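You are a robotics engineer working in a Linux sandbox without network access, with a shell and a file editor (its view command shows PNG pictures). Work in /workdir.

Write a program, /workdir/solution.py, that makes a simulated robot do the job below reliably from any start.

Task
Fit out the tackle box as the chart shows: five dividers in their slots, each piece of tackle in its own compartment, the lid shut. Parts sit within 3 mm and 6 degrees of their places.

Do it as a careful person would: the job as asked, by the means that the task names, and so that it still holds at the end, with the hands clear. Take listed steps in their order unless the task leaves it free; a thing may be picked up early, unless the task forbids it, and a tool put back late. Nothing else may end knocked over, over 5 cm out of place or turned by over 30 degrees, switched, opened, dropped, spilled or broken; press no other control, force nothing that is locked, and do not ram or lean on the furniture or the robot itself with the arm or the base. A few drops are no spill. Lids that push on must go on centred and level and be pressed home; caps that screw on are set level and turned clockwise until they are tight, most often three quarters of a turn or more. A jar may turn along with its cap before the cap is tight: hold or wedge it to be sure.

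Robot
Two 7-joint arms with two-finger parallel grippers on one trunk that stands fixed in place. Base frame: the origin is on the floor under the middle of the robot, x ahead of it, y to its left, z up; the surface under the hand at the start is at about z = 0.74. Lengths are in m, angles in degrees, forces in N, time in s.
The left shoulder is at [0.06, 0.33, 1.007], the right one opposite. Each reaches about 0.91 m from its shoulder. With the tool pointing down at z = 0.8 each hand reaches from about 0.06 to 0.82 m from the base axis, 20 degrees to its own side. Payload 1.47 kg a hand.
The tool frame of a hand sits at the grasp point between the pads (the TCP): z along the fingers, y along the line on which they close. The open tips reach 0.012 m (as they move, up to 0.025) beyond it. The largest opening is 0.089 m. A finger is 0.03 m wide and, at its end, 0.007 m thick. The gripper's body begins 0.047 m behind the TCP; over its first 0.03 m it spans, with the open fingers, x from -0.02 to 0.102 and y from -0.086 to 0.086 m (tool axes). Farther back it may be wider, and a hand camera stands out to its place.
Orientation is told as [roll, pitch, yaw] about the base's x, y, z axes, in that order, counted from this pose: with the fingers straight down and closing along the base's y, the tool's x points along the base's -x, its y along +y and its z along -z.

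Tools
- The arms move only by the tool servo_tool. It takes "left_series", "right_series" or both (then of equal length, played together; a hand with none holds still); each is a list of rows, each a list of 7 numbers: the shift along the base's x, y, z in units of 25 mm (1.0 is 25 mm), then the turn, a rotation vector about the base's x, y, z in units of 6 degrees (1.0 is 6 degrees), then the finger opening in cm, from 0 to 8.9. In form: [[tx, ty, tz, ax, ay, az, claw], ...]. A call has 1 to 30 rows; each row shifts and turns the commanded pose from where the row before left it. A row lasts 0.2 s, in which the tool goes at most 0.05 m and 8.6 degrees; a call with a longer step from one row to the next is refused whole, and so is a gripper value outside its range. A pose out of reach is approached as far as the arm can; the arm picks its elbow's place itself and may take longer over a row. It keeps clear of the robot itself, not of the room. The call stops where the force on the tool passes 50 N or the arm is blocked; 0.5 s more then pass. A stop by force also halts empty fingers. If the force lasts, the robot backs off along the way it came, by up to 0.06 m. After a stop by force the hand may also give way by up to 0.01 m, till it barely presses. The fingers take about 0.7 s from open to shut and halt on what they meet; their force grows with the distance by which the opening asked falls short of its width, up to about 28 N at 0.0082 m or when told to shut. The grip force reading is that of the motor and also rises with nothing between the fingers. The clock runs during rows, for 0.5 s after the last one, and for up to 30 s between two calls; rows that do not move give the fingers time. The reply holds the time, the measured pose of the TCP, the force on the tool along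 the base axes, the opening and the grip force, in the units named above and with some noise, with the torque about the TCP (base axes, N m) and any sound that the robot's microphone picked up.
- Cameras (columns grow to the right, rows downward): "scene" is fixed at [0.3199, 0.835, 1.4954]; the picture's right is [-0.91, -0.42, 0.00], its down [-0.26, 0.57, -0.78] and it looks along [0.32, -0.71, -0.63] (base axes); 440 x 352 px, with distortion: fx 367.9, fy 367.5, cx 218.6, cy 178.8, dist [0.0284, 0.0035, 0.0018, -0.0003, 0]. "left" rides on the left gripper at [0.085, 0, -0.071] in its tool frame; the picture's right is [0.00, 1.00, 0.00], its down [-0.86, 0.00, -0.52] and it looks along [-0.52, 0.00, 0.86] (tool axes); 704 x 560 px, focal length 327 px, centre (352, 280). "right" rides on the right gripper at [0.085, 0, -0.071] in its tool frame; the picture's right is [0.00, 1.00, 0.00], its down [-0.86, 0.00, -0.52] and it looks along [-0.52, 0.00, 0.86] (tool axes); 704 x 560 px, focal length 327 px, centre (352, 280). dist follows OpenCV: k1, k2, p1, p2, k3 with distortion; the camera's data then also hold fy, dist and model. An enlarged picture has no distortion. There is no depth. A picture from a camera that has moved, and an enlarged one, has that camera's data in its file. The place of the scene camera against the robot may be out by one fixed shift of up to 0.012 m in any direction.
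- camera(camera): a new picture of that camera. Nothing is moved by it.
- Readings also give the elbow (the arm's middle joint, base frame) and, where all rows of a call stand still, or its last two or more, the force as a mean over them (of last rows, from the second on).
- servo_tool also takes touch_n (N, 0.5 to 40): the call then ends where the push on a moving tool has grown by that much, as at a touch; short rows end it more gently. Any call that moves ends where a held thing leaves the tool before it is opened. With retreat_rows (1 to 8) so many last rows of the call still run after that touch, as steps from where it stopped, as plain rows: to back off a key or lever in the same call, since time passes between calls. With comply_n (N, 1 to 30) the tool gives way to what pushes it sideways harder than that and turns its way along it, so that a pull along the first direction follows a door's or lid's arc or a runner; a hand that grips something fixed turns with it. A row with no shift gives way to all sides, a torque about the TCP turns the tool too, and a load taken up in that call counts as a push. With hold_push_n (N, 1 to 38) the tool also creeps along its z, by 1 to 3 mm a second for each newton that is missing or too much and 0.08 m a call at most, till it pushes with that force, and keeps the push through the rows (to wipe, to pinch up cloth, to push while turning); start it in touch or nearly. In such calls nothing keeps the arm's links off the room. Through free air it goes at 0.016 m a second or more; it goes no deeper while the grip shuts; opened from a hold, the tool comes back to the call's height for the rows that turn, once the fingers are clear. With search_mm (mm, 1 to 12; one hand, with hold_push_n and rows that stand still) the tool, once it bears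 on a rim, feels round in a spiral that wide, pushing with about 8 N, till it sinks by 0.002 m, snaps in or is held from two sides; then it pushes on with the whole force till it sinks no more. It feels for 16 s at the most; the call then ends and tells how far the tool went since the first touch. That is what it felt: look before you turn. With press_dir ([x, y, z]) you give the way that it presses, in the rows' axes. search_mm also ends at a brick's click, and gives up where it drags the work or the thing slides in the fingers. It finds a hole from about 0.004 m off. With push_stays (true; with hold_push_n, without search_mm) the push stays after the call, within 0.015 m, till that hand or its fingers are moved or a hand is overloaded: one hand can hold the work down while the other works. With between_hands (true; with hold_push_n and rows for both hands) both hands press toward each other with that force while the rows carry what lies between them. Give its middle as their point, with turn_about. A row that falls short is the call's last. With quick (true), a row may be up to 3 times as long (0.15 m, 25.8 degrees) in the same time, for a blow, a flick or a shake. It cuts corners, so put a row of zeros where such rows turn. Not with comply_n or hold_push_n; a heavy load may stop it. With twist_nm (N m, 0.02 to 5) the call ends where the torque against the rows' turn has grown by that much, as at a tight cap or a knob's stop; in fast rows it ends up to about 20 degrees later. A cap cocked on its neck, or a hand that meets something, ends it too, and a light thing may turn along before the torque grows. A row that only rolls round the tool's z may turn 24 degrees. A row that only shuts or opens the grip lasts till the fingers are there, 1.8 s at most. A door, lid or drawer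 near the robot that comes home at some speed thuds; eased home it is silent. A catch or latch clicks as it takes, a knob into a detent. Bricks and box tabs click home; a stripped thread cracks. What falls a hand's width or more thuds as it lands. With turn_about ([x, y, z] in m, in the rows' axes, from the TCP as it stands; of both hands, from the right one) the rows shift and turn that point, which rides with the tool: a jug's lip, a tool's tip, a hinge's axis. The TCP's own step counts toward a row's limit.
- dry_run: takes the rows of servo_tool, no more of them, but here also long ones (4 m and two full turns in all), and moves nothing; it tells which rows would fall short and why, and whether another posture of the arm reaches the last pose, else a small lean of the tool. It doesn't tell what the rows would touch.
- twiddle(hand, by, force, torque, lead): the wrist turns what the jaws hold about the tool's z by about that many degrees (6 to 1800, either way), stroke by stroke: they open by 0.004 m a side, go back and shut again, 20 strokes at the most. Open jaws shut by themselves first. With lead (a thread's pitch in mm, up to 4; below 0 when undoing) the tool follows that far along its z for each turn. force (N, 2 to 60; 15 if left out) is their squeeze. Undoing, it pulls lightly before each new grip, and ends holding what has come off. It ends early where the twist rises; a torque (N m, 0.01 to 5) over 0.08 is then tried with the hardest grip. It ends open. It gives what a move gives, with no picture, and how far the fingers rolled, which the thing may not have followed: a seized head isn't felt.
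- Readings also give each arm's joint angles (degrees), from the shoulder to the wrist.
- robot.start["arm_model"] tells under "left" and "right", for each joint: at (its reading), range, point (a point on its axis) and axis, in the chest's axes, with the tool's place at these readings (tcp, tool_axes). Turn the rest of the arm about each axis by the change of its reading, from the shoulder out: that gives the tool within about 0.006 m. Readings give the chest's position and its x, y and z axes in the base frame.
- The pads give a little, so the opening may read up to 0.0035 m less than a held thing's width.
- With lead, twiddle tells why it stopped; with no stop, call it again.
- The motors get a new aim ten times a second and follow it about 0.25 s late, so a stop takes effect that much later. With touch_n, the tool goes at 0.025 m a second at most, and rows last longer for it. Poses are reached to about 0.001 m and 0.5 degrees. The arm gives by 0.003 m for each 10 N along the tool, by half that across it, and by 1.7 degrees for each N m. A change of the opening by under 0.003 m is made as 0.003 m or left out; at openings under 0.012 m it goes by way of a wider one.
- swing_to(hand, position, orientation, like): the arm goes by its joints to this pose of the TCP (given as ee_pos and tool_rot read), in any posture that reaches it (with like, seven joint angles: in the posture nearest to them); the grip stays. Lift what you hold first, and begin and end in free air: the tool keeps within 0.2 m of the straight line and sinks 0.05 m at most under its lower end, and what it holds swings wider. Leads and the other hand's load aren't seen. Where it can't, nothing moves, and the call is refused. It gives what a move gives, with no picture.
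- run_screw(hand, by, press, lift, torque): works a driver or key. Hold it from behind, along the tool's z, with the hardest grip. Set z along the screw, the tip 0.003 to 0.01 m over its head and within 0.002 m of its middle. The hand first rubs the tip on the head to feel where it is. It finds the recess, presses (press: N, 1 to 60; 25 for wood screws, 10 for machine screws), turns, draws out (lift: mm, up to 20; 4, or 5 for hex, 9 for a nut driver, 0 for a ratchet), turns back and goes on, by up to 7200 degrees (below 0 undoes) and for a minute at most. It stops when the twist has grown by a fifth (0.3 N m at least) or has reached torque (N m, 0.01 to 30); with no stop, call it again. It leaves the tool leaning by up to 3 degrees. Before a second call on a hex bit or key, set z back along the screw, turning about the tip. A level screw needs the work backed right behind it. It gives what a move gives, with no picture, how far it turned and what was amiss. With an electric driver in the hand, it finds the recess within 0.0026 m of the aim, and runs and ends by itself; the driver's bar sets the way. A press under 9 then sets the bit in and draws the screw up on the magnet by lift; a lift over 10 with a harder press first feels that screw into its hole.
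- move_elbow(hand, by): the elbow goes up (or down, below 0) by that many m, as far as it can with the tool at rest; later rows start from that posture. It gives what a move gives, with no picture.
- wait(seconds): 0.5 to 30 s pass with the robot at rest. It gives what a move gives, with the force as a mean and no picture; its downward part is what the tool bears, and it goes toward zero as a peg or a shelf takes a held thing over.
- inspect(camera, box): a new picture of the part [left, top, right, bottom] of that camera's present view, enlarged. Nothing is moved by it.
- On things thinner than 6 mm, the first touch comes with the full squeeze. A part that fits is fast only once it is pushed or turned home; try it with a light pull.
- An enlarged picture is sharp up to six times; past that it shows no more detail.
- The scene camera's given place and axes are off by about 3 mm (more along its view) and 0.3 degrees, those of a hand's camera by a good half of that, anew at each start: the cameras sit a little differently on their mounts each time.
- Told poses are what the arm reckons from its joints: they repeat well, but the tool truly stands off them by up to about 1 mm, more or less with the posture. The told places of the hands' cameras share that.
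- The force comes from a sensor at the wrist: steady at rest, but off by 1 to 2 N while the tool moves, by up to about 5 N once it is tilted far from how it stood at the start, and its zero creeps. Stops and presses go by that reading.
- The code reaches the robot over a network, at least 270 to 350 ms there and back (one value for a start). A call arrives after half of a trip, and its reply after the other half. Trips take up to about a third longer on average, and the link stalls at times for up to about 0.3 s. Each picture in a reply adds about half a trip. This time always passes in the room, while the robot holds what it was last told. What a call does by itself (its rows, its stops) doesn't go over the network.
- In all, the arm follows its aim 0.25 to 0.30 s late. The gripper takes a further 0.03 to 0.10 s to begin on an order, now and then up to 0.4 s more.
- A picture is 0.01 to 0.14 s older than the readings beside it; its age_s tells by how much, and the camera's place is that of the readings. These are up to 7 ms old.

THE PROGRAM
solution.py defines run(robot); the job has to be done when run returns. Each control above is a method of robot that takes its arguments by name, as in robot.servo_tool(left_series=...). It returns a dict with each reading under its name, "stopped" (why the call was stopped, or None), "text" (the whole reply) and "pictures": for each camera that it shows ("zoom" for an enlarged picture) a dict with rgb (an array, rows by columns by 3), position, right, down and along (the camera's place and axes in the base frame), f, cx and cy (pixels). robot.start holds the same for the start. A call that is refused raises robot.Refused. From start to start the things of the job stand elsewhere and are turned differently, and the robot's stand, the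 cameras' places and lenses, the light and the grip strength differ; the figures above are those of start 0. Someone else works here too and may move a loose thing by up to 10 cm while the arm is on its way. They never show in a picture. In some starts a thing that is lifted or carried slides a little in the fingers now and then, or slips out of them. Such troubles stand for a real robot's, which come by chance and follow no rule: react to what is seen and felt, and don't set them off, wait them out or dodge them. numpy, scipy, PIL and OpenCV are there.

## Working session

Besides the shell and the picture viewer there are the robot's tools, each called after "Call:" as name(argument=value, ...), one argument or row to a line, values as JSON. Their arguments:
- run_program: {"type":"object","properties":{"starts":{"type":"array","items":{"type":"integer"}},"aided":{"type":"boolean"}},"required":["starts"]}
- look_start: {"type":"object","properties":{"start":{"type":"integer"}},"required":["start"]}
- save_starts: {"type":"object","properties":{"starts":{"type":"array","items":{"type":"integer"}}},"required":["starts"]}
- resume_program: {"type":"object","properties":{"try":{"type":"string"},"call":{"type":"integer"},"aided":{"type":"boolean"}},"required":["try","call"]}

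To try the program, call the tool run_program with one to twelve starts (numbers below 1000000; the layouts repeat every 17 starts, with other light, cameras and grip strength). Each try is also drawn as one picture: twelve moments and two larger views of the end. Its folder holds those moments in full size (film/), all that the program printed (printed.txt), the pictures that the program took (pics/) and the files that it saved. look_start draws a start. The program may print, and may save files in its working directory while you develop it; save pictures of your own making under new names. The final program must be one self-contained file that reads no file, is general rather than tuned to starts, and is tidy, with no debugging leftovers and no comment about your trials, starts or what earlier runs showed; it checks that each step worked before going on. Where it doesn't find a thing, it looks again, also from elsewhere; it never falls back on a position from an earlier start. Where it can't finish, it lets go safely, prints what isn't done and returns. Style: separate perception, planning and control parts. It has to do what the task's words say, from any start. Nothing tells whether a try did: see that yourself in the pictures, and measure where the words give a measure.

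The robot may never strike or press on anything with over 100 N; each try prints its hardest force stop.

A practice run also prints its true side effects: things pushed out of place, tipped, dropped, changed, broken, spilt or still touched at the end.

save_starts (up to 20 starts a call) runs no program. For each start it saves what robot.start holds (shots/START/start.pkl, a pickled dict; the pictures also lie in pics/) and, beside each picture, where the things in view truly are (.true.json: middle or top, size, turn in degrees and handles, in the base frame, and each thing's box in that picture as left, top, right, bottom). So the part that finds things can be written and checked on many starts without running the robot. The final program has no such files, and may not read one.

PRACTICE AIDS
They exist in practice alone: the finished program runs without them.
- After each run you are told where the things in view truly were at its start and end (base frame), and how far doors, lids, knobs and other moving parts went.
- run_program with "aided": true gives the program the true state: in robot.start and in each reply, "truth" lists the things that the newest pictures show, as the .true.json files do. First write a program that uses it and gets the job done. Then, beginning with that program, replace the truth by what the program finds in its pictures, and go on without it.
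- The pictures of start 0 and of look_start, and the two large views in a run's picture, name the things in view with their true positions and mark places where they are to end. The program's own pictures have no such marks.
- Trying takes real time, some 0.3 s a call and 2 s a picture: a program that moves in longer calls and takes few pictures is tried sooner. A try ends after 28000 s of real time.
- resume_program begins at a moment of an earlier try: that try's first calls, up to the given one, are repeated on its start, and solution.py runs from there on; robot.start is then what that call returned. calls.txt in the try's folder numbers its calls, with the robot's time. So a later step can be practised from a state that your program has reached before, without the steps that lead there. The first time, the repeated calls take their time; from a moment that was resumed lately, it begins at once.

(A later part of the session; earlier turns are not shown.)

Call:
run_program(
  starts=[501,502,503,504,505,506,507,508,509,510],
  aided=true,
)

```text
start 501: the program ran to its end; ended at 1191 s after 644 calls; force stops 0; side effects: none; picture: runs/079_start501/film.png
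truly, at the start (base frame, m): tackle box middle [0.623, -0.016, 0.758], turned -89.0 degrees; yellow divider middle [0.603, 0.299, 0.767], turned -91.0 degrees; yellow divider middle [0.603, 0.259, 0.767], turned -91.0 degrees; yellow divider middle [0.603, 0.219, 0.767], turned -91.0 degrees; yellow divider middle [0.602, 0.179, 0.767], turned -91.0 degrees; yellow divider middle [0.602, 0.139, 0.767], turned -91.0 degrees; green minnow lure middle [0.513, -0.265, 0.76], turned -79.0 degrees; pink pencil lure middle [0.59, -0.285, 0.76], turned -90.0 degrees; orange crank lure middle [0.58, -0.404, 0.76], turned -90.0 degrees; red popper lure middle [0.479, -0.083, 0.748], turned 19.0 degrees; bell sinker middle [0.633, -0.405, 0.763], turned -90.0 degrees; purple bead tub middle [0.463, -0.46, 0.751], turned 123.0 degrees; white float middle [0.697, -0.477, 0.748], turned -146.0 degrees; blue leader spool middle [0.764, -0.367, 0.748], turned 70.0 degrees; divider board middle [0.603, 0.219, 0.75], turned -91.0 degrees; tackle box lid middle [0.757, -0.014, 0.847], turned to 125.0 degrees (shut 0.0, open 125.0)
truly, at the end (base frame, m): tackle box middle [0.617, -0.017, 0.758], turned -89.0 degrees; yellow divider middle [0.562, 0.058, 0.759], turned -89.0 degrees; yellow divider middle [0.616, 0.021, 0.759], turned -89.0 degrees; yellow divider middle [0.671, -0.016, 0.759], turned -89.0 degrees; yellow divider middle [0.563, -0.055, 0.759], turned -89.0 degrees; yellow divider middle [0.617, -0.092, 0.759], turned 90.0 degrees; green minnow lure middle [0.67, 0.041, 0.752], turned -90.0 degrees; pink pencil lure middle [0.673, -0.076, 0.752], turned -89.0 degrees; orange crank lure middle [0.616, 0.059, 0.752], turned -89.0 degrees; red popper lure middle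 [0.617, -0.037, 0.752], turned -89.0 degrees; bell sinker middle [0.618, -0.111, 0.755], turned -135.0 degrees; purple bead tub middle [0.56, 0.077, 0.755], turned 82.0 degrees; white float middle [0.562, 0.002, 0.752], turned -91.0 degrees; blue leader spool middle [0.564, -0.093, 0.752], turned 54.0 degrees; tackle board middle [0.615, -0.335, 0.75], turned -90.0 degrees; divider board middle [0.603, 0.214, 0.75], turned -90.0 degrees
truly, parts that move: tackle box lid turns from 0 (shut) to 125 (open) degrees: 125 at the start, -0 to 125 on the way, -0 at the end
[93] Setback: the divider slipped out.
[122] Setback: the divider slipped out.
[146] set down divider 490,-19,741
[164] set down divider 490,-20,756
[259] Setback: the fingers were blocked at the minnow.
[311] drag minnow True 1 670,51,835 y1 l0 5s
[364] drag pencil True 1 671,-82,837 y91 l0 6s
END min 0,-0,1 y-1 t0 | pen 1,-3,1 y0 t0 | cra 0,-0,1 y0 t0 | pop -0,-1,1 y0 t0 | sin -1,1,0 t0 | bea -1,0,1 t0 | flo -1,1,0 y-2 t54 | lea -0,1,1 t0 lid []
[644] The tackle box is fitted out and shut.
calls 644 t 1191.2 real 753

start 502: the program ran to its end; ended at 891 s after 508 calls; force stops 0; side effects: none; picture: runs/079_start502/film.png
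truly, at the start (base frame, m): tackle box middle [0.645, -0.085, 0.758], turned -101.0 degrees; yellow divider middle [0.615, 0.25, 0.767], turned -90.0 degrees; yellow divider middle [0.615, 0.21, 0.767], turned -90.0 degrees; yellow divider middle [0.615, 0.17, 0.767], turned -90.0 degrees; yellow divider middle [0.615, 0.13, 0.767], turned -90.0 degrees; yellow divider middle [0.615, 0.09, 0.767], turned -90.0 degrees; green minnow lure middle [0.458, -0.174, 0.748], turned -73.0 degrees; pink pencil lure middle [0.621, -0.336, 0.76], turned -97.0 degrees; orange crank lure middle [0.597, -0.453, 0.76], turned -97.0 degrees; red popper lure middle [0.733, -0.396, 0.76], turned 159.0 degrees; bell sinker middle [0.65, -0.46, 0.763], turned -97.0 degrees; purple bead tub middle [0.456, -0.518, 0.751], turned 144.0 degrees; white float middle [0.503, -0.426, 0.751], turned -175.0 degrees; blue leader spool middle [0.465, -0.267, 0.748], turned -164.0 degrees; tackle board middle [0.64, -0.388, 0.75], turned -97.0 degrees; divider board middle [0.615, 0.17, 0.75], turned -90.0 degrees
truly, at the end (base frame, m): tackle box middle [0.642, -0.084, 0.758], turned -101.0 degrees; yellow divider middle [0.604, 0.0, 0.759], turned -101.0 degrees; yellow divider middle [0.65, -0.047, 0.759], turned -101.0 degrees; yellow divider middle [0.695, -0.095, 0.759], turned -101.0 degrees; yellow divider middle [0.582, -0.11, 0.759], turned -101.0 degrees; yellow divider middle [0.628, -0.158, 0.759], turned -101.0 degrees; green minnow lure middle [0.706, -0.037, 0.752], turned -101.0 degrees; pink pencil lure middle [0.685, -0.151, 0.752], turned -101.0 degrees; orange crank lure middle [0.657, -0.009, 0.752], turned -102.0 degrees; red popper lure middle [0.639, -0.103,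 0.752], turned -102.0 degrees; bell sinker middle [0.624, -0.177, 0.755], turned 159.0 degrees; purple bead tub middle [0.608, 0.019, 0.755], turned 87.0 degrees; white float middle [0.593, -0.055, 0.752], turned -100.0 degrees; blue leader spool middle [0.574, -0.148, 0.752], turned -74.0 degrees; tackle board middle [0.64, -0.388, 0.75], turned -97.0 degrees
truly, parts that move: tackle box lid turns from 0 (shut) to 125 (open) degrees: 125 at the start, -0 to 125 on the way, -0 at the end
[190] drag minnow True 1 710,-24,836 y-11 l15 8s
[208] drag minnow True 1 706,-17,839 y-58 l21 7s
[257] drag pencil True 1 683,-154,836 y79 l0 6s
[402] drag bead tub True 1 608,20,843 y0 l0 5s
END min -0,1,1 y0 t0 | pen 1,-0,1 y0 t0 | cra 0,0,1 y-1 t0 | pop 1,-0,1 y-1 t0 | sin 0,0,0 t0 | bea 1,-0,1 t0 | flo 0,0,0 y1 t19 | lea -1,0,1 t0 lid []
[508] The tackle box is fitted out and shut.
calls 508 t 890.4 real 552

start 503: the program ran to its end; ended at 1051 s after 554 calls; force stops 0; side effects: none; picture: runs/079_start503/film.png
truly, at the start (base frame, m): tackle box middle [0.481, -0.006, 0.758], turned -93.0 degrees; yellow divider middle [0.467, 0.344, 0.767], turned -96.0 degrees; yellow divider middle [0.463, 0.304, 0.767], turned -96.0 degrees; yellow divider middle [0.459, 0.264, 0.767], turned -96.0 degrees; yellow divider middle [0.455, 0.225, 0.767], turned -96.0 degrees; yellow divider middle [0.451, 0.185, 0.767], turned -96.0 degrees; green minnow lure middle [0.293, -0.26, 0.748], turned 103.0 degrees; pink pencil lure middle [0.44, -0.235, 0.76], turned -90.0 degrees; orange crank lure middle [0.43, -0.354, 0.76], turned -90.0 degrees; red popper lure middle [0.438, -0.441, 0.748], turned -60.0 degrees; bell sinker middle [0.483, -0.355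, 0.763], turned -90.0 degrees; purple bead tub middle [0.592, -0.297, 0.751], turned -78.0 degrees; white float middle [0.615, -0.413, 0.748], turned 64.0 degrees; blue leader spool middle [0.598, -0.178, 0.748], turned 121.0 degrees; tackle box lid middle [0.615, -0.014, 0.847], turned to 125.0 degrees (shut 0.0, open 125.0); tackle board middle [0.465, -0.285, 0.75], turned -90.0 degrees
truly, at the end (base frame, m): tackle box middle [0.477, -0.009, 0.758], turned -93.0 degrees; yellow divider middle [0.428, 0.069, 0.759], turned -93.0 degrees; yellow divider middle [0.48, 0.029, 0.759], turned -94.0 degrees; yellow divider middle [0.531, -0.012, 0.759], turned 87.0 degrees; yellow divider middle [0.421, -0.043, 0.759], turned -93.0 degrees; yellow divider middle [0.473, -0.085, 0.759], turned -93.0 degrees; green minnow lure middle [0.533, 0.046, 0.752], turned -93.0 degrees; pink pencil lure middle [0.527, -0.068, 0.752], turned -93.0 degrees; orange crank lure middle [0.482, 0.066, 0.752], turned -97.0 degrees; red popper lure middle [0.475, -0.027, 0.752], turned -93.0 degrees; bell sinker middle [0.471, -0.104, 0.755], turned 132.0 degrees; purple bead tub middle [0.43, 0.088, 0.755], turned -67.0 degrees; white float middle [0.424, 0.012, 0.752], turned -95.0 degrees; blue leader spool middle [0.419, -0.082, 0.752], turned 71.0 degrees; tackle board middle [0.465, -0.285, 0.75], turned -90.0 degrees; divider board middle [0.459, 0.259, 0.75], turned -97.0 degrees
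truly, parts that move: tackle box lid turns from 0 (shut) to 125 (open) degrees: 125 at the start, -0 to 125 on the way, -0 at the end
[190] drag minnow True 1 534,56,837 y-3 l0 8s
[206] drag minnow True 1 530,62,837 y-48 l0 6s
[259] drag pencil True 1 523,-73,837 y86 l0 7s
[276] drag pencil True 1 524,-72,837 y-94 l0 5s
[362] drag popper True 1 473,-11,837 y86 l0 7s
[424] Setback: the bead tub slipped out.
END min -1,1,1 y0 t0 | pen -1,1,1 y0 t0 | cra 1,-1,1 y-4 t0 | pop -1,1,1 y0 t0 | sin -1,-0,0 t0 | bea 2,-1,1 t0 | flo -0,-1,0 y-2 t19 | lea -0,0,1 t0 lid []
[554] The tackle box is fitted out and shut.
calls 554 t 1051.2 real 674

start 504: the program ran to its end; ended at 1379 s after 749 calls; force stops 0; side effects: none; picture: runs/079_start504/film.png
truly, at the start (base frame, m): tackle box middle [0.638, -0.003, 0.758], turned -93.0 degrees; yellow divider middle [0.605, 0.333, 0.767], turned -91.0 degrees; yellow divider middle [0.604, 0.293, 0.767], turned -91.0 degrees; yellow divider middle [0.604, 0.253, 0.767], turned -91.0 degrees; yellow divider middle [0.603, 0.213, 0.767], turned -91.0 degrees; yellow divider middle [0.602, 0.173, 0.767], turned -91.0 degrees; green minnow lure middle [0.463, -0.209, 0.748], turned 131.0 degrees; pink pencil lure middle [0.614, -0.234, 0.76], turned -96.0 degrees; orange crank lure middle [0.591, -0.351, 0.76], turned -96.0 degrees; red popper lure middle [0.763, -0.297, 0.748], turned -96.0 degrees; bell sinker middle [0.644, -0.358, 0.763], turned -96.0 degrees; purple bead tub middle [0.448, -0.291, 0.751], turned -151.0 degrees; white float middle [0.486, -0.133, 0.748], turned 177.0 degrees; blue leader spool middle [0.736, -0.415, 0.758], turned 115.0 degrees; tackle board middle [0.633, -0.286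, 0.75], turned -96.0 degrees; divider board middle [0.604, 0.253, 0.75], turned -91.0 degrees
truly, at the end (base frame, m): tackle box middle [0.633, 0.0, 0.758], turned -93.0 degrees; yellow divider middle [0.583, 0.079, 0.759], turned -93.0 degrees; yellow divider middle [0.635, 0.038, 0.759], turned -93.0 degrees; yellow divider middle [0.687, -0.003, 0.759], turned 87.0 degrees; yellow divider middle [0.576, -0.035, 0.759], turned -93.0 degrees; yellow divider middle [0.628, -0.075, 0.759], turned -93.0 degrees; green minnow lure middle [0.69, 0.054, 0.752], turned -94.0 degrees; pink pencil lure middle [0.682, -0.06, 0.752], turned -94.0 degrees; orange crank lure middle [0.636, 0.076, 0.752], turned -92.0 degrees; red popper lure middle [0.63, -0.019, 0.752], turned -93.0 degrees; bell sinker middle [0.632, -0.096, 0.754], turned 87.0 degrees; purple bead tub middle [0.582, 0.098, 0.755], turned 174.0 degrees; white float middle [0.579, 0.024, 0.752], turned -94.0 degrees; blue leader spool middle [0.574, -0.073, 0.752], turned 118.0 degrees; divider board middle [0.604, 0.256, 0.75], turned -91.0 degrees; tackle board middle [0.633, -0.286, 0.75], turned -96.0 degrees
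truly, parts that move: tackle box lid turns from 0 (shut) to 125 (open) degrees: 125 at the start, -0 to 125 on the way, -0 at the end
[223] drag pencil True 1 683,-65,836 y87 l0 6s
[240] drag pencil True 1 683,-66,837 y-93 l0 5s
[306] Setback: the sinker slipped out.
[418] drag popper True 6 779,-246,810 y83 l0 6s
[457] drag popper True 1 632,-0,836 y87 l0 5s
[474] drag popper True 1 632,-0,836 y-94 l0 6s
[498] set down sinker 501,10,752
[516] set down sinker 500,10,757
[534] set down sinker 500,10,755
[582] drag sinker True 3 626,-98,850 y-180 l0 8s
[596] drag sinker True 1 628,-97,844 y-180 l15 9s
[611] drag sinker True 6 632,-89,847 y0 l0 11s
[620] Setback: the sinker has moved.
[629] Setback: the sinker has moved.
[646] drag sinker True 1 624,-95,846 y-135 l0 5s
[670] drag sinker True 1 623,-94,843 y0 l15 7s
[684] drag sinker True 1 623,-92,846 y133 l21 8s
[698] drag sinker True 1 625,-94,848 y-47 l21 6s
[711] drag sinker True 4 628,-95,852 y-45 l0 7s
END min 0,-0,1 y-1 t0 | pen -2,-0,1 y-1 t0 | cra -1,-0,1 y1 t0 | pop -2,-0,1 y0 t0 | sin 4,-1,-1 t114 | bea -2,0,1 t0 | flo -1,2,0 y-1 t19 | lea -1,0,1 t0 lid []
[749] Not done: lining up the sinker.
calls 749 t 1378.6 real 876

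start 505: the program ran to its end; ended at 1238 s after 625 calls; force stops 0; side effects: none; picture: runs/079_start505/film.png
truly, at the start (base frame, m): tackle box middle [0.57, 0.017, 0.758], turned -93.0 degrees; yellow divider middle [0.566, 0.338, 0.767], turned -92.0 degrees; yellow divider middle [0.564, 0.298, 0.767], turned -92.0 degrees; yellow divider middle [0.563, 0.258, 0.767], turned -92.0 degrees; yellow divider middle [0.561, 0.218, 0.767], turned -92.0 degrees; yellow divider middle [0.56, 0.178, 0.767], turned -92.0 degrees; green minnow lure middle [0.723, -0.165, 0.748], turned -32.0 degrees; pink pencil lure middle [0.54, -0.235, 0.76], turned -90.0 degrees; orange crank lure middle [0.53, -0.354, 0.76], turned -90.0 degrees; red popper lure middle [0.709, -0.313, 0.748], turned 81.0 degrees; bell sinker middle [0.583, -0.355, 0.763], turned -90.0 degrees; purple bead tub middle [0.411, -0.241, 0.751], turned 105.0 degrees; white float middle [0.434, -0.383, 0.751], turned -175.0 degrees; blue leader spool middle [0.624, -0.426, 0.748], turned 40.0 degrees; tackle box lid middle [0.705, 0.01, 0.847], turned to 125.0 degrees (shut 0.0, open 125.0); divider board middle [0.563, 0.258, 0.75], turned -92.0 degrees
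truly, at the end (base frame, m): tackle box middle [0.566, 0.016, 0.758], turned -93.0 degrees; yellow divider middle [0.517, 0.094, 0.759], turned -93.0 degrees; yellow divider middle [0.569, 0.054, 0.759], turned -94.0 degrees; yellow divider middle [0.621, 0.013, 0.759], turned 87.0 degrees; yellow divider middle [0.511, -0.018, 0.759], turned -93.0 degrees; yellow divider middle [0.562, -0.059, 0.759], turned -93.0 degrees; green minnow lure middle [0.623, 0.071, 0.752], turned -96.0 degrees; pink pencil lure middle [0.617, -0.044, 0.752], turned -93.0 degrees; orange crank lure middle [0.57, 0.092, 0.752], turned -93.0 degrees; red popper lure middle [0.565, -0.003, 0.752], turned -94.0 degrees; purple bead tub middle [0.517, 0.113, 0.755], turned -104.0 degrees; white float middle [0.514, 0.039, 0.752], turned -95.0 degrees; blue leader spool middle [0.507, -0.056, 0.752], turned 144.0 degrees; tackle board middle [0.565, -0.285, 0.75], turned -90.0 degrees; divider board middle [0.563, 0.26, 0.75], turned -92.0 degrees
truly, parts that move: tackle box lid turns from 0 (shut) to 125 (open) degrees: 125 at the start, -0 to 125 on the way, -0 at the end
[225] drag pencil True 1 617,-48,837 y87 l0 6s
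[243] drag pencil True 1 615,-48,837 y-3 l0 5s
[293] drag crank True 1 568,97,837 y87 l0 5s
[309] drag crank True 1 568,91,837 y-93 l0 5s
[326] drag crank True 1 567,98,835 y-138 l0 6s
[410] drag sinker True 1 559,-79,844 y0 l0 5s
[499] set down bead tub 430,20,751
[518] set down bead tub 430,20,751
[536] set down bead tub 431,20,751
[555] set down bead tub 430,20,751
END min 0,1,1 y-3 t0 | pen 0,0,1 y0 t0 | cra 0,0,1 y0 t0 | pop -0,-0,1 y-1 t0 | bea -0,-1,1 t180 | flo 1,1,0 y-2 t19 | lea -1,1,1 t0 lid [-0.0]
[625] Not done: lining up the bead tub.
calls 625 t 1238.1 real 796

start 506: the program ran to its end; ended at 1072 s after 537 calls; force stops 0; side effects: none; picture: runs/079_start506/film.png
truly, at the start (base frame, m): tackle box middle [0.635, 0.07, 0.758], turned -99.0 degrees; yellow divider middle [0.624, 0.396, 0.767], turned -89.0 degrees; yellow divider middle [0.624, 0.356, 0.767], turned -89.0 degrees; yellow divider middle [0.625, 0.316, 0.767], turned -89.0 degrees; yellow divider middle [0.625, 0.276, 0.767], turned -89.0 degrees; yellow divider middle [0.625, 0.236, 0.767], turned -89.0 degrees; green minnow lure middle [0.473, -0.232, 0.748], turned -120.0 degrees; pink pencil lure middle [0.588, -0.162, 0.76], turned -89.0 degrees; orange crank lure middle [0.579, -0.281, 0.76], turned -89.0 degrees; red popper lure middle [0.456, -0.044, 0.748], turned 119.0 degrees; bell sinker middle [0.632, -0.281, 0.763], turned -89.0 degrees; purple bead tub middle [0.702, -0.224, 0.763], turned -108.0 degrees; white float middle [0.709, -0.352, 0.748], turned -145.0 degrees; blue leader spool middle [0.518, -0.333, 0.758], turned 172.0 degrees; divider board middle [0.625, 0.316, 0.75], turned -89.0 degrees; tackle box lid middle [0.768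, 0.05, 0.847], turned to 125.0 degrees (shut 0.0, open 125.0)
truly, at the end (base frame, m): tackle box middle [0.633, 0.069, 0.758], turned -98.0 degrees; yellow divider middle [0.591, 0.151, 0.759], turned -99.0 degrees; yellow divider middle [0.639, 0.106, 0.759], turned -98.0 degrees; yellow divider middle [0.687, 0.061, 0.759], turned 82.0 degrees; yellow divider middle [0.575, 0.039, 0.759], turned -98.0 degrees; yellow divider middle [0.623, -0.006, 0.759], turned -98.0 degrees; green minnow lure middle [0.694, 0.117, 0.752], turned -98.0 degrees; pink pencil lure middle [0.678, 0.004, 0.752], turned -98.0 degrees; orange crank lure middle [0.645, 0.145, 0.752], turned -99.0 degrees; red popper lure middle [0.631, 0.051, 0.752], turned -99.0 degrees; bell sinker middle [0.62, -0.025, 0.755], turned -125.0 degrees; purple bead tub middle [0.592, 0.17, 0.755], turned -88.0 degrees; white float middle [0.582, 0.094, 0.752], turned -98.0 degrees; blue leader spool middle [0.57, 0.001, 0.752], turned 128.0 degrees; divider board middle [0.625, 0.316, 0.75], turned -89.0 degrees; tackle board middle [0.614, -0.212, 0.75], turned -89.0 degrees
truly, parts that move: tackle box lid turns from 0 (shut) to 125 (open) degrees: 125 at the start, -0 to 125 on the way, -0 at the end
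[192] drag minnow True 1 689,133,837 y-54 l0 8s
[243] drag pencil True 1 673,0,836 y-9 l0 7s
[302] drag crank True 1 640,148,836 y81 l0 7s
[427] drag bead tub True 1 584,171,843 y180 l0 5s
END min -0,-1,1 y0 t0 | pen -0,-1,1 y0 t0 | cra 1,1,1 y-1 t0 | pop 1,1,1 y-1 t0 | sin 0,0,0 t0 | bea -1,-1,1 t0 | flo 0,-1,0 y0 t19 | lea 1,-0,1 t0 lid []
[537] The tackle box is fitted out and shut.
calls 537 t 1071.5 real 654

start 507: the program ran to its end; ended at 1192 s after 635 calls; force stops 0; side effects: none; picture: runs/079_start507/film.png
truly, at the start (base frame, m): tackle box middle [0.541, 0.023, 0.758], turned -83.0 degrees; yellow divider middle [0.538, 0.349, 0.767], turned -96.0 degrees; yellow divider middle [0.534, 0.309, 0.767], turned -96.0 degrees; yellow divider middle [0.53, 0.269, 0.767], turned -96.0 degrees; yellow divider middle [0.526, 0.229, 0.767], turned -96.0 degrees; yellow divider middle [0.522, 0.19, 0.767], turned -96.0 degrees; green minnow lure middle [0.621, -0.241, 0.76], turned 101.0 degrees; pink pencil lure middle [0.49, -0.235, 0.76], turned -90.0 degrees; orange crank lure middle [0.48, -0.354, 0.76], turned -90.0 degrees; red popper lure middle [0.372, -0.103, 0.748], turned 8.0 degrees; bell sinker middle [0.533, -0.355, 0.763], turned -90.0 degrees; purple bead tub middle [0.656, -0.33, 0.751], turned 122.0 degrees; white float middle [0.471, -0.47, 0.748], turned 83.0 degrees; blue leader spool middle [0.691, -0.153, 0.748], turned -3.0 degrees; tackle box lid middle [0.675, 0.038, 0.847], turned to 125.0 degrees (shut 0.0, open 125.0); divider board middle [0.53, 0.269, 0.75], turned -96.0 degrees
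truly, at the end (base frame, m): tackle box middle [0.541, 0.025, 0.758], turned -84.0 degrees; yellow divider middle [0.48, 0.094, 0.759], turned -84.0 degrees; yellow divider middle [0.537, 0.062, 0.759], turned -84.0 degrees; yellow divider middle [0.595, 0.03, 0.759], turned 96.0 degrees; yellow divider middle [0.491, -0.018, 0.759], turned -84.0 degrees; yellow divider middle [0.549, -0.051, 0.759], turned -84.0 degrees; green minnow lure middle [0.589, 0.088, 0.752], turned -84.0 degrees; pink pencil lure middle [0.601, -0.025, 0.753], turned -85.0 degrees; orange crank lure middle [0.533, 0.101, 0.752], turned -81.0 degrees; red popper lure middle [0.544, 0.006, 0.752], turned -84.0 degrees; bell sinker middle [0.55, -0.068, 0.755], turned -166.0 degrees; purple bead tub middle [0.478, 0.112, 0.755], turned 37.0 degrees; white float middle [0.486, 0.038, 0.752], turned -84.0 degrees; blue leader spool middle [0.494, -0.056, 0.752], turned -86.0 degrees; tackle board middle [0.515, -0.285, 0.75], turned -90.0 degrees; divider board middle [0.53, 0.265, 0.75], turned -95.0 degrees
truly, parts that move: tackle box lid turns from 0 (shut) to 125 (open) degrees: 125 at the start, -0 to 125 on the way, -0 at the end
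[119] Setback: the divider slipped out.
[213] drag minnow True 1 584,96,836 y7 l0 10s
[241] Setback: the pencil slipped out.
[284] drag pencil True 1 599,-32,839 y96 l0 7s
[302] drag pencil True 1 599,-32,839 y6 l0 6s
[395] drag popper True 1 542,22,837 y96 l0 5s
[478] drag bead tub True 1 477,112,842 y-0 l0 6s
[494] drag bead tub True 1 476,112,843 y180 l0 5s
END min 0,0,1 y0 t0 | pen 0,1,2 y-1 t43 | cra -0,0,1 y3 t0 | pop 1,-0,1 y0 t0 | sin -1,1,0 t0 | bea 0,-2,1 t0 | flo 1,-0,0 y0 t19 | lea -1,0,1 t0 lid []
[635] The tackle box is fitted out and shut.
calls 635 t 1192.2 real 725

start 508: the program ran to its end; ended at 1335 s after 662 calls; force stops 0; side effects: none; picture: runs/079_start508/film.png
truly, at the start (base frame, m): tackle box middle [0.631, -0.041, 0.758], turned -110.0 degrees; yellow divider middle [0.615, 0.3, 0.767], turned -90.0 degrees; yellow divider middle [0.615, 0.26, 0.767], turned -90.0 degrees; yellow divider middle [0.615, 0.22, 0.767], turned -90.0 degrees; yellow divider middle [0.615, 0.18, 0.767], turned -90.0 degrees; yellow divider middle [0.615, 0.14, 0.767], turned -90.0 degrees; green minnow lure middle [0.479, -0.428, 0.748], turned -90.0 degrees; pink pencil lure middle [0.59, -0.285, 0.76], turned -90.0 degrees; orange crank lure middle [0.58, -0.404, 0.76], turned -90.0 degrees; red popper lure middle [0.746, -0.366, 0.748], turned 95.0 degrees; bell sinker middle [0.633, -0.405, 0.763], turned -90.0 degrees; purple bead tub middle [0.464, -0.145, 0.751], turned -125.0 degrees; white float middle [0.776, -0.233, 0.748], turned -29.0 degrees; blue leader spool middle [0.53, -0.335, 0.76], turned -128.0 degrees; divider board middle [0.615, 0.22, 0.75], turned -90.0 degrees; tackle box lid middle [0.758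, -0.087, 0.847], turned to 125.0 degrees (shut 0.0, open 125.0)
truly, at the end (base frame, m): tackle box middle [0.63, -0.041, 0.758], turned -110.0 degrees; yellow divider middle [0.605, 0.048, 0.759], turned -110.0 degrees; yellow divider middle [0.643, -0.005, 0.759], turned -110.0 degrees; yellow divider middle [0.681, -0.059, 0.759], turned 70.0 degrees; yellow divider middle [0.566, -0.058, 0.759], turned -110.0 degrees; yellow divider middle [0.604, -0.111, 0.759], turned -110.0 degrees; green minnow lure middle [0.701, -0.005, 0.752], turned -112.0 degrees; pink pencil lure middle [0.66, -0.113, 0.752], turned -110.0 degrees; orange crank lure middle [0.657, 0.032, 0.752], turned -106.0 degrees; red popper lure middle [0.623, -0.057, 0.752], turned -110.0 degrees; purple bead tub middle [0.611, 0.067, 0.755], turned 79.0 degrees; white float middle [0.585, -0.005, 0.752], turned -110.0 degrees; blue leader spool middle [0.552, -0.093, 0.752], turned 61.0 degrees; tackle board middle [0.615, -0.335, 0.75], turned -90.0 degrees; divider board middle [0.616, 0.224, 0.75], turned -91.0 degrees
truly, parts that move: tackle box lid turns from 0 (shut) to 125 (open) degrees: 125 at the start, -0 to 125 on the way, -0 at the end
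[99] Setback: the divider can't be put down as it sits in the fingers.
[104] set down divider 500,10,756
[261] drag pencil True 1 658,-115,837 y-20 l0 8s
[311] drag crank True 1 656,33,836 y70 l0 9s
[327] drag crank True 1 659,42,836 y-110 l1 6s
[344] drag crank True 1 659,43,838 y70 l15 9s
[361] drag crank True 1 659,43,838 y-110 l15 6s
[378] drag crank True 1 655,31,836 y70 l0 8s
[502] drag popper True 8 745,-380,831 y60 l0 17s
[542] drag float True 14 819,-258,823 y-118 l30 11s
[556] drag float True 15 818,-250,822 y70 l30 13s
[572] drag float True 15 804,-244,834 y80 l30 14s
[593] Setback: the box is out of sight.
[597] set down float 500,10,748
END min 0,1,1 y-2 t0 | pen -1,-0,1 y0 t0 | cra 0,2,1 y4 t0 | pop -1,1,1 y0 t0 | bea -1,0,1 t0 | flo -1,-0,0 y0 t54 | lea -2,1,1 t0 lid [-0.0]
[662] The tackle box is fitted out and shut.
calls 662 t 1334.6 real 823

start 509: the program ran to its end; ended at 1018 s after 588 calls; force stops 0; side effects: none; picture: runs/079_start509/film.png
truly, at the start (base frame, m): tackle box middle [0.593, -0.033, 0.758], turned -89.0 degrees; yellow divider middle [0.534, 0.339, 0.767], turned -80.0 degrees; yellow divider middle [0.54, 0.299, 0.767], turned -80.0 degrees; yellow divider middle [0.547, 0.26, 0.767], turned -80.0 degrees; yellow divider middle [0.554, 0.22, 0.767], turned -80.0 degrees; yellow divider middle [0.561, 0.181, 0.767], turned -80.0 degrees; green minnow lure middle [0.689, -0.442, 0.748], turned 4.0 degrees; pink pencil lure middle [0.54, -0.235, 0.76], turned -90.0 degrees; orange crank lure middle [0.53, -0.354, 0.76], turned -90.0 degrees; red popper lure middle [0.615, -0.212, 0.762], turned -117.0 degrees; bell sinker middle [0.583, -0.355, 0.763], turned -90.0 degrees; purple bead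 tub middle [0.459, -0.088, 0.751], turned 39.0 degrees; white float middle [0.749, -0.36, 0.748], turned 135.0 degrees; blue leader spool middle [0.459, -0.374, 0.76], turned -92.0 degrees; tackle board middle [0.565, -0.285, 0.75], turned -90.0 degrees; divider board middle [0.547, 0.26, 0.75], turned -80.0 degrees
truly, at the end (base frame, m): tackle box middle [0.588, -0.031, 0.758], turned -90.0 degrees; yellow divider middle [0.533, 0.044, 0.759], turned -90.0 degrees; yellow divider middle [0.588, 0.007, 0.759], turned -90.0 degrees; yellow divider middle [0.642, -0.031, 0.759], turned -90.0 degrees; yellow divider middle [0.534, -0.069, 0.759], turned -90.0 degrees; yellow divider middle [0.587, -0.106, 0.759], turned 90.0 degrees; green minnow lure middle [0.64, 0.028, 0.752], turned -90.0 degrees; pink pencil lure middle [0.641, -0.087, 0.752], turned -90.0 degrees; orange crank lure middle [0.588, 0.046, 0.752], turned -89.0 degrees; red popper lure middle [0.589, -0.051, 0.752], turned -89.0 degrees; bell sinker middle [0.588, -0.126, 0.755], turned -116.0 degrees; purple bead tub middle [0.533, 0.064, 0.755], turned -8.0 degrees; white float middle [0.535, -0.012, 0.752], turned -90.0 degrees; blue leader spool middle [0.534, -0.107, 0.752], turned -15.0 degrees; divider board middle [0.546, 0.264, 0.75], turned -81.0 degrees; tackle board middle [0.565, -0.285, 0.75], turned -90.0 degrees
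truly, parts that move: tackle box lid turns from 0 (shut) to 125 (open) degrees: 125 at the start, -0 to 125 on the way, -0 at the end
[93] Setback: the divider slipped out.
[212] drag minnow True 1 643,37,838 y1 l0 5s
[228] drag minnow True 1 639,41,837 y-44 l0 6s
[277] drag pencil True 1 642,-93,838 y-90 l0 5s
[326] drag crank True 1 587,48,837 y90 l0 5s
[342] drag crank True 1 587,48,837 y-90 l0 5s
[389] drag popper True 1 588,-34,837 y91 l0 5s
[406] drag popper True 1 588,-34,837 y-90 l0 6s
[484] drag bead tub True 1 534,63,844 y-0 l0 5s
END min -2,2,1 y0 t0 | pen -1,1,1 y0 t0 | cra 0,1,1 y1 t0 | pop 1,-1,1 y1 t0 | sin 0,-0,0 t0 | bea -1,0,1 t0 | flo 1,0,0 y0 t19 | lea 0,0,1 t0 lid []
[588] The tackle box is fitted out and shut.
calls 588 t 1017.7 real 656

start 510: the program ran to its end; ended at 953 s after 515 calls; force stops 0; side effects: none; picture: runs/079_start510/film.png
truly, at the start (base frame, m): tackle box middle [0.63, 0.005, 0.758], turned -94.0 degrees; yellow divider middle [0.643, 0.327, 0.767], turned -82.0 degrees; yellow divider middle [0.648, 0.287, 0.767], turned -82.0 degrees; yellow divider middle [0.654, 0.248, 0.767], turned -82.0 degrees; yellow divider middle [0.659, 0.208, 0.767], turned -82.0 degrees; yellow divider middle [0.665, 0.169, 0.767], turned -82.0 degrees; green minnow lure middle [0.466, -0.227, 0.749], turned -89.0 degrees; pink pencil lure middle [0.59, -0.235, 0.76], turned -90.0 degrees; orange crank lure middle [0.58, -0.354, 0.76], turned -90.0 degrees; red popper lure middle [0.588, -0.42, 0.748], turned -178.0 degrees; bell sinker middle [0.633, -0.355, 0.763], turned -90.0 degrees; purple bead tub middle [0.515, -0.374, 0.763], turned 89.0 degrees; white float middle [0.76, -0.193, 0.748],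 turned 115.0 degrees; blue leader spool middle [0.687, -0.174, 0.76], turned 151.0 degrees; divider board middle [0.654, 0.248, 0.75], turned -82.0 degrees; tackle box lid middle [0.765, -0.005, 0.847], turned to 125.0 degrees (shut 0.0, open 125.0)
truly, at the end (base frame, m): tackle box middle [0.63, 0.005, 0.758], turned -95.0 degrees; yellow divider middle [0.583, 0.084, 0.759], turned -95.0 degrees; yellow divider middle [0.634, 0.042, 0.759], turned -95.0 degrees; yellow divider middle [0.685, 0.0, 0.759], turned 85.0 degrees; yellow divider middle [0.574, -0.029, 0.759], turned -95.0 degrees; yellow divider middle [0.625, -0.071, 0.759], turned 85.0 degrees; green minnow lure middle [0.689, 0.057, 0.753], turned -95.0 degrees; pink pencil lure middle [0.678, -0.057, 0.752], turned -94.0 degrees; orange crank lure middle [0.636, 0.081, 0.752], turned -95.0 degrees; red popper lure middle [0.63, -0.013, 0.752], turned -95.0 degrees; bell sinker middle [0.623, -0.091, 0.755], turned 150.0 degrees; purple bead tub middle [0.583, 0.103, 0.755], turned 71.0 degrees; white float middle [0.575, 0.026, 0.752], turned -98.0 degrees; blue leader spool middle [0.57, -0.067, 0.752], turned 102.0 degrees; tackle board middle [0.615, -0.285, 0.75], turned -90.0 degrees; divider board middle [0.653, 0.252, 0.75], turned -83.0 degrees
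truly, parts that move: tackle box lid turns from 0 (shut) to 125 (open) degrees: 125 at the start, -0 to 125 on the way, -0 at the end
[225] drag pencil True 1 678,-60,838 y86 l0 5s
[243] drag pencil True 1 677,-61,838 y-95 l0 6s
[328] drag popper True 1 628,3,838 y85 l0 6s
[406] drag bead tub True 1 583,103,844 y-0 l0 5s
END min 0,-0,2 y0 t134 | pen -1,-0,1 y1 t0 | cra -1,0,1 y0 t0 | pop 2,1,1 y0 t0 | sin 1,-1,0 t0 | bea -1,-1,1 t0 | flo -3,-3,0 y-3 t19 | lea 1,-1,1 t0 lid []
[515] The tackle box is fitted out and shut.
calls 515 t 953.3 real 579
```

```bash
cd /workdir; grep -n -i "tub" runs/079_start505/log.txt | cut -c1-190 | head -60
```

```text
128:[422 724s] inspect True bead tub m0.88 err -1,-1,0 yaw 0 tilt 180/180  [419, 422]
129:[422 724s] choose bead tub 0s None
152:[485 835s] choose bead tub 0s None
153:[485 835s] choose bead tub 28s None
154:[488 867s] choose bead tub 8s right 410,-242,770 y-120 l0 open 44/26.0 -> 430,20,770 y-3 l0 drop 0 shift 0
155:[488 867s] PICK bead tub tip in thing -0,0,5 closing [-0.  1.  0.] along [-0.  0.  1.] w 26.0 inbox False z 751
161:[499 891s] PRINT set down bead tub 430,20,751
162:[506 904s] inspect True bead tub m0.88 err -1,-0,0 yaw 0 tilt 180/180  [502, 506]
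163:[506 904s] choose bead tub 0s None
164:[506 904s] choose bead tub 26s None
165:[507 904s] choose bead tub 8s right 429,17,770 y-150 l0 open 44/26.0 -> 430,20,770 y-3 l0 drop 0 shift 0
166:[507 904s] PICK bead tub tip in thing 0,-0,5 closing [ 0.  1. -0.] along [0. 0. 1.] w 26.0 inbox False z 751
173:[518 953s] PRINT set down bead tub 430,20,751
174:[524 959s] inspect True bead tub m0.88 err -1,3,0 yaw 0 tilt 180/180  [521, 524]
175:[524 959s] choose bead tub 0s None
176:[524 959s] choose bead tub 27s None
177:[525 959s] choose bead tub 9s right 429,20,770 y135 l0 open 44/26.0 -> 430,20,770 y-3 l0 drop 0 shift 0
178:[525 959s] PICK bead tub tip in thing 0,0,5 closing [ 0.  1. -0.] along [0. 0. 1.] w 26.0 inbox False z 751
184:[536 1012s] PRINT set down bead tub 431,20,751
185:[543 1025s] inspect True bead tub m0.88 err -1,2,0 yaw 0 tilt 180/180  [539, 543]
186:[543 1025s] choose bead tub 0s None
187:[543 1025s] choose bead tub 26s None
188:[544 1025s] choose bead tub 6s right 429,19,770 y-150 l0 open 44/26.0 -> 430,20,770 y-3 l0 drop 0 shift 0
189:[544 1025s] PICK bead tub tip in thing 0,0,5 closing [-0.  1.  0.] along [0. 0. 1.] w 26.0 inbox False z 751
196:[555 1075s] PRINT set down bead tub 430,20,751
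197:[562 1087s] inspect True bead tub m0.88 err -1,3,0 yaw 0 tilt 180/180  [558, 562]
198:[562 1087s] choose bead tub 0s None
199:[566 1100s] choose bead tub 5s right 429,20,770 y-150 l0 open 44/26.0 -> 515,114,797 y87 l0 drop 22 shift 0
200:[566 1100s] PICK bead tub tip in thing 0,-0,5 closing [-0.  1.  0.] along [0. 0. 1.] w 26.0 inbox False z 751
207:[591 1149s] inspect True bead tub m0.82 err -1,-1,-0 yaw 0 tilt 180/180 OFF -0,-2 y178 [585, 590]
208:[591 1149s] choose bead tub 0s None
217:[625 1238s] PRINT Not done: lining up the bead tub.
```

```bash
cd /workdir; awk -F'[][ ]' '$2>=280 && $2<=330 || $2>=478' runs/079_start504/log.txt | grep -v "grip 0\|lifted F\|reply" | cut -c1-190 | head -100
```

```text
[283 493s] inspect True crank m0.82 err -0,-1,-0 yaw -0 tilt 0/0 OFF -0,-1 y1 [278, 282]
[289 503s] inspect True popper m0.91 err -0,0,0 yaw -0 tilt 0/0  [286, 289]
[289 503s] choose popper 0s None
[295 511s] inspect True sinker m0.89 err 0,-0,1 yaw 0 tilt 0/0  [292, 295]
[298 518s] choose sinker 2s right 644,-358,783 y-105 l0 open 40/22.3 -> 628,-96,784 y87 l0 drop 10 shift 0
[298 518s] PICK sinker tip in thing 0,0,-6 closing [-0.  1.  0.] along [ 0.  0. -1.] w 22.3 inbox False z 764
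[300 521s] confirm True m0.90 err 0,-0,1 yaw 0 tilt 0/0
[305 531s] picked gap 0.0219
[306 535s]   not held: gap 0.0 want 0.0219
[306 535s] PRINT Setback: the sinker slipped out.
[306 535s]   not held: gap 0.0 want 0.0219
[306 535s]   not held: gap 0.0 want 0.0219
[312 542s] inspect True sinker m0.82 err -0,1,0 yaw 0 tilt 108/114  [309, 312]
[312 542s] choose sinker 0s None
[318 552s] inspect True bead tub m0.88 err 0,0,0 yaw 0 tilt 0/0  [315, 318]
[320 561s] unwound right -21,-30,-2,139,-1,70,-162
[321 561s] choose bead tub 4s right 448,-291,782 y120 l0 open 44/26.0 -> 583,99,797 y87 l0 drop 10 shift 0
[321 561s] PICK bead tub tip in thing 0,0,6 closing [ 0.  1. -0.] along [-0. -0. -1.] w 26.0 inbox False z 751
[323 567s] confirm True m0.90 err 0,0,0 yaw 0 tilt 0/0
[328 577s] picked gap 0.0255
[482 843s] inspect True popper m0.91 err 1,1,-0 yaw -0 tilt 0/0 OFF -1,0 y-0 [477, 481]
[482 843s] choose sinker 0s None
[482 843s] choose sinker 1s None
[485 856s] choose sinker 10s right 576,-133,773 y86 l20 open 27/22.5 -> 501,19,775 y-93 l8 drop 0 shift 0
[485 856s] PICK sinker tip in thing -1,12,0 closing [-0. -0. -1.] along [-0.99  0.14  0.  ] w 22.5 inbox False z 750
[488 866s] confirm True m0.81 err 1,1,0 yaw 0 tilt 108/114
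[493 876s] picked gap 0.0231
[496 887s] let go 502,20,776 y-93 l8 drop 0 F [-0.5, 0.1, 1.4]
[498 890s] PRINT set down sinker 501,10,752
[504 896s] inspect True sinker m0.85 err -1,1,0 yaw 0 tilt 82/93  [501, 504]
[504 896s] choose sinker 4s None
[505 896s] choose sinker 3s right 497,11,775 y-9 l34 open 40/22.3 -> 518,9,771 y-3 l20 drop 0 shift 0
[505 896s] PICK sinker tip in thing 4,0,-11 closing [ 0.  1. -0.] along [-0.74  0.   -0.67] w 22.3 inbox False z 751
[507 910s] confirm True m0.84 err -1,1,0 yaw 0 tilt 82/93
[512 920s] picked gap 0.0225
[514 925s] let go 518,9,773 y-3 l20 drop 0 F [0.7, -0.3, 0.6]
[516 928s] PRINT set down sinker 500,10,757
[522 935s] inspect True sinker m0.87 err 1,0,-0 yaw 0 tilt 94/0  [519, 522]
[522 935s] choose sinker 2s None
[523 935s] choose sinker 3s right 519,9,774 y177 l24 open 40/22.3 -> 478,11,769 y177 l42 drop 6 shift 0
[523 935s] PICK sinker tip in thing -0,0,-11 closing [0. 1. 0.] along [-0.94 -0.   -0.34] w 22.3 inbox False z 751
[525 944s] confirm True m0.85 err 2,0,-0 yaw 0 tilt 94/0
[530 953s] picked gap 0.0219
[532 958s] let go 478,12,769 y176 l42 drop 6 F [-1.3, 0.3, -1.2]
[534 961s] PRINT set down sinker 500,10,755
[540 970s] inspect True sinker m0.78 err 2,-1,2 yaw 0 tilt 0/114  [537, 540]
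[544 984s] choose sinker 6s right 490,10,771 y180 l0 open 40/22.3 -> 627,-93,784 y87 l0 drop 10 shift 0
[544 984s] PICK sinker tip in thing 0,-0,-6 closing [ 0.  1. -0.] along [ 0. -0. -1.] w 22.3 inbox False z 752
[546 988s] confirm True m0.81 err 2,-0,2 yaw 0 tilt 0/114
[551 997s] picked gap 0.0228
[557 1002s] in_hand True err -0,-2,2 yaw 0 tilt 0/114 moved 0.0mm 0.0deg gap 0.0228
[558 1007s] let go 627,-95,784 y87 l0 drop 9 F [0.0, -0.4, -1.0]
[575 1028s] inspect True sinker m0.73 err -1,-2,10 yaw 0 tilt 96/152 OFF -1,-2 y-153 [572, 575]
[575 1028s] choose sinker 0s None
[575 1028s] choose sinker 1s None
[575 1028s] choose sinker 1s None
[575 1028s] choose sinker 1s None
[582 1044s] PRINT drag sinker True 3 626,-98,850 y-180 l0 8s
[588 1051s] inspect True sinker m0.63 err -2,-2,-1 yaw 0 tilt 109/152 OFF -2,-2 y-172 [585, 588]
[588 1051s] choose sinker 0s None
[596 1068s] PRINT drag sinker True 1 628,-97,844 y-180 l15 9s
[602 1075s] inspect True sinker m0.73 err -1,-1,9 yaw 0 tilt 96/134 OFF 2,-4 y-145 [599, 602]
[602 1075s] choose sinker 0s None
[602 1075s] choose sinker 1s None
[602 1075s] choose sinker 1s None
[602 1075s] choose sinker 1s None
[611 1101s] PRINT drag sinker True 6 632,-89,847 y0 l0 11s
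[617 1108s] inspect True sinker m0.68 err 0,0,-0 yaw 0 tilt 86/152 OFF 5,2 y49 [614, 617]
[617 1108s] choose sinker 1s None
[620 1114s] PRINT Setback: the sinker has moved.
[626 1120s] inspect True sinker m0.67 err 3,-2,13 yaw 0 tilt 85/152 OFF 8,0 y-25 [623, 626]
[626 1120s] choose sinker 0s None
[626 1120s] choose sinker 1s None
[626 1120s] choose sinker 1s None
[626 1120s] choose sinker 1s None
[629 1128s] PRINT Setback: the sinker has moved.
[638 1142s] inspect True sinker m0.61 err -1,-2,3 yaw 0 tilt 32/152 OFF 4,1 y-82 [635, 638]
[638 1142s] choose sinker 0s None
[646 1160s] PRINT drag sinker True 1 624,-95,846 y-135 l0 5s
[656 1174s] survey right False sin 0.87 board 634,-286,746 rack 605,258,746
[662 1193s] inspect True sinker m0.80 err -1,-0,-0 yaw 0 tilt 90/100 OFF 10,-3 y-26 [659, 662]
[662 1193s] choose sinker 0s None
[670 1210s] PRINT drag sinker True 1 623,-94,843 y0 l15 7s
[676 1217s] inspect True sinker m0.81 err -0,0,-0 yaw 0 tilt 106/114 OFF 5,-3 y-152 [673, 676]
[676 1217s] choose sinker 0s None
[684 1235s] PRINT drag sinker True 1 623,-92,846 y133 l21 8s
[690 1242s] inspect True sinker m0.66 err -3,1,-0 yaw 0 tilt 111/114 OFF 2,-2 y-154 [687, 690]
[690 1242s] choose sinker 0s None
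[698 1258s] PRINT drag sinker True 1 625,-94,848 y-47 l21 6s
[704 1267s] inspect True sinker m0.78 err -5,6,13 yaw 0 tilt 107/114 OFF -0,4 y-154 [701, 704]
[704 1267s] choose sinker 0s None
[704 1267s] choose sinker 1s None
[704 1267s] choose sinker 1s None
[704 1267s] choose sinker 1s None
[711 1285s] PRINT drag sinker True 4 628,-95,852 y-45 l0 7s
[717 1291s] slot (0, 1) True err -0,0,-0 yaw -0 tilt 0/0
[717 1291s] slot (0, 4) True err 0,1,-0 yaw -0 tilt 0/0
[717 1291s] slot (1, 2) True err -1,1,-0 yaw -0 tilt 0/0
[717 1291s] slot (1, 5) True err 0,1,-0 yaw -0 tilt 0/0
[717 1291s] slot (2, 3) True err -1,1,-0 yaw -0 tilt 0/0
```

```bash
cd /workdir; grep -n -i "float" runs/079_start510/log.txt | cut -c1-190 | tail -12; tail -12 runs/079_start510/log.txt | cut -c1-190; echo; grep -n -i "pencil" runs/079_start501/log.txt | cut -c1-190 | tail
```

```text
129:[422 738s] inspect True float m0.83 err 1,-1,-0 yaw 0 tilt 7/19  [418, 422]
130:[426 749s] choose float 4s right 758,-197,770 y-66 l10 open 35/17.3 -> 579,30,774 y85 l3 drop 0 shift 0
131:[426 749s] PICK float tip in thing 2,0,-2 closing [-0.    0.98  0.17] along [ 0.12  0.17 -0.98] w 17.3 inbox False z 748
138:[450 791s] inspect True float m0.79 err 1,1,-1 yaw -0 tilt 7/19 OFF -2,-0 y-3 [444, 449]
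[474 854s]    grip 0.042 ask 0.0442 -> 0.0444
[475 856s]    lifted F [-0.5, -1.1, 0.5]
[484 870s] inspect True leader spool m0.86 err 1,-0,-0 yaw 0 tilt 0/0 OFF -0,-1 y-88 [478, 483]
[490 878s] slot (0, 1) True err 1,0,-0 yaw 0 tilt 0/0
[490 878s] slot (0, 4) True err 0,1,-0 yaw 0 tilt 0/0
[490 878s] slot (1, 2) True err 0,0,-0 yaw 0 tilt 0/0
[490 878s] slot (1, 5) True err 0,0,-0 yaw 0 tilt 0/0
[490 878s] slot (2, 3) True err 0,0,-0 yaw 0 tilt 0/0
[494 885s] lid 125.0 []
[502 917s]   reply ['heard: click']
[508 928s] lid 0.5 []
[515 953s] PRINT The tackle box is fitted out and shut.

121:[327 626s] inspect True pencil m0.85 err 1,1,0 yaw 0 tilt 0/0  [323, 327]
122:[330 632s] choose pencil 4s right 591,-326,779 y-90 l0 open 34/15.5 -> 671,-114,777 y-89 l7 drop 6 shift 3
123:[330 632s] PICK pencil tip in thing -42,0,-6 closing [-0. -1. -0.] along [ 0.  0. -1.] w 15.5 inbox False z 760
130:[356 673s] inspect True pencil m0.89 err -0,4,6 yaw -0 tilt 7/0 OFF 4,5 y-2 [351, 355]
132:[364 690s] PRINT drag pencil True 1 671,-82,837 y91 l0 6s
133:[373 699s] inspect True pencil m0.83 err -1,2,-0 yaw -1 tilt 0/0 OFF 1,-2 y-0 [368, 372]
```

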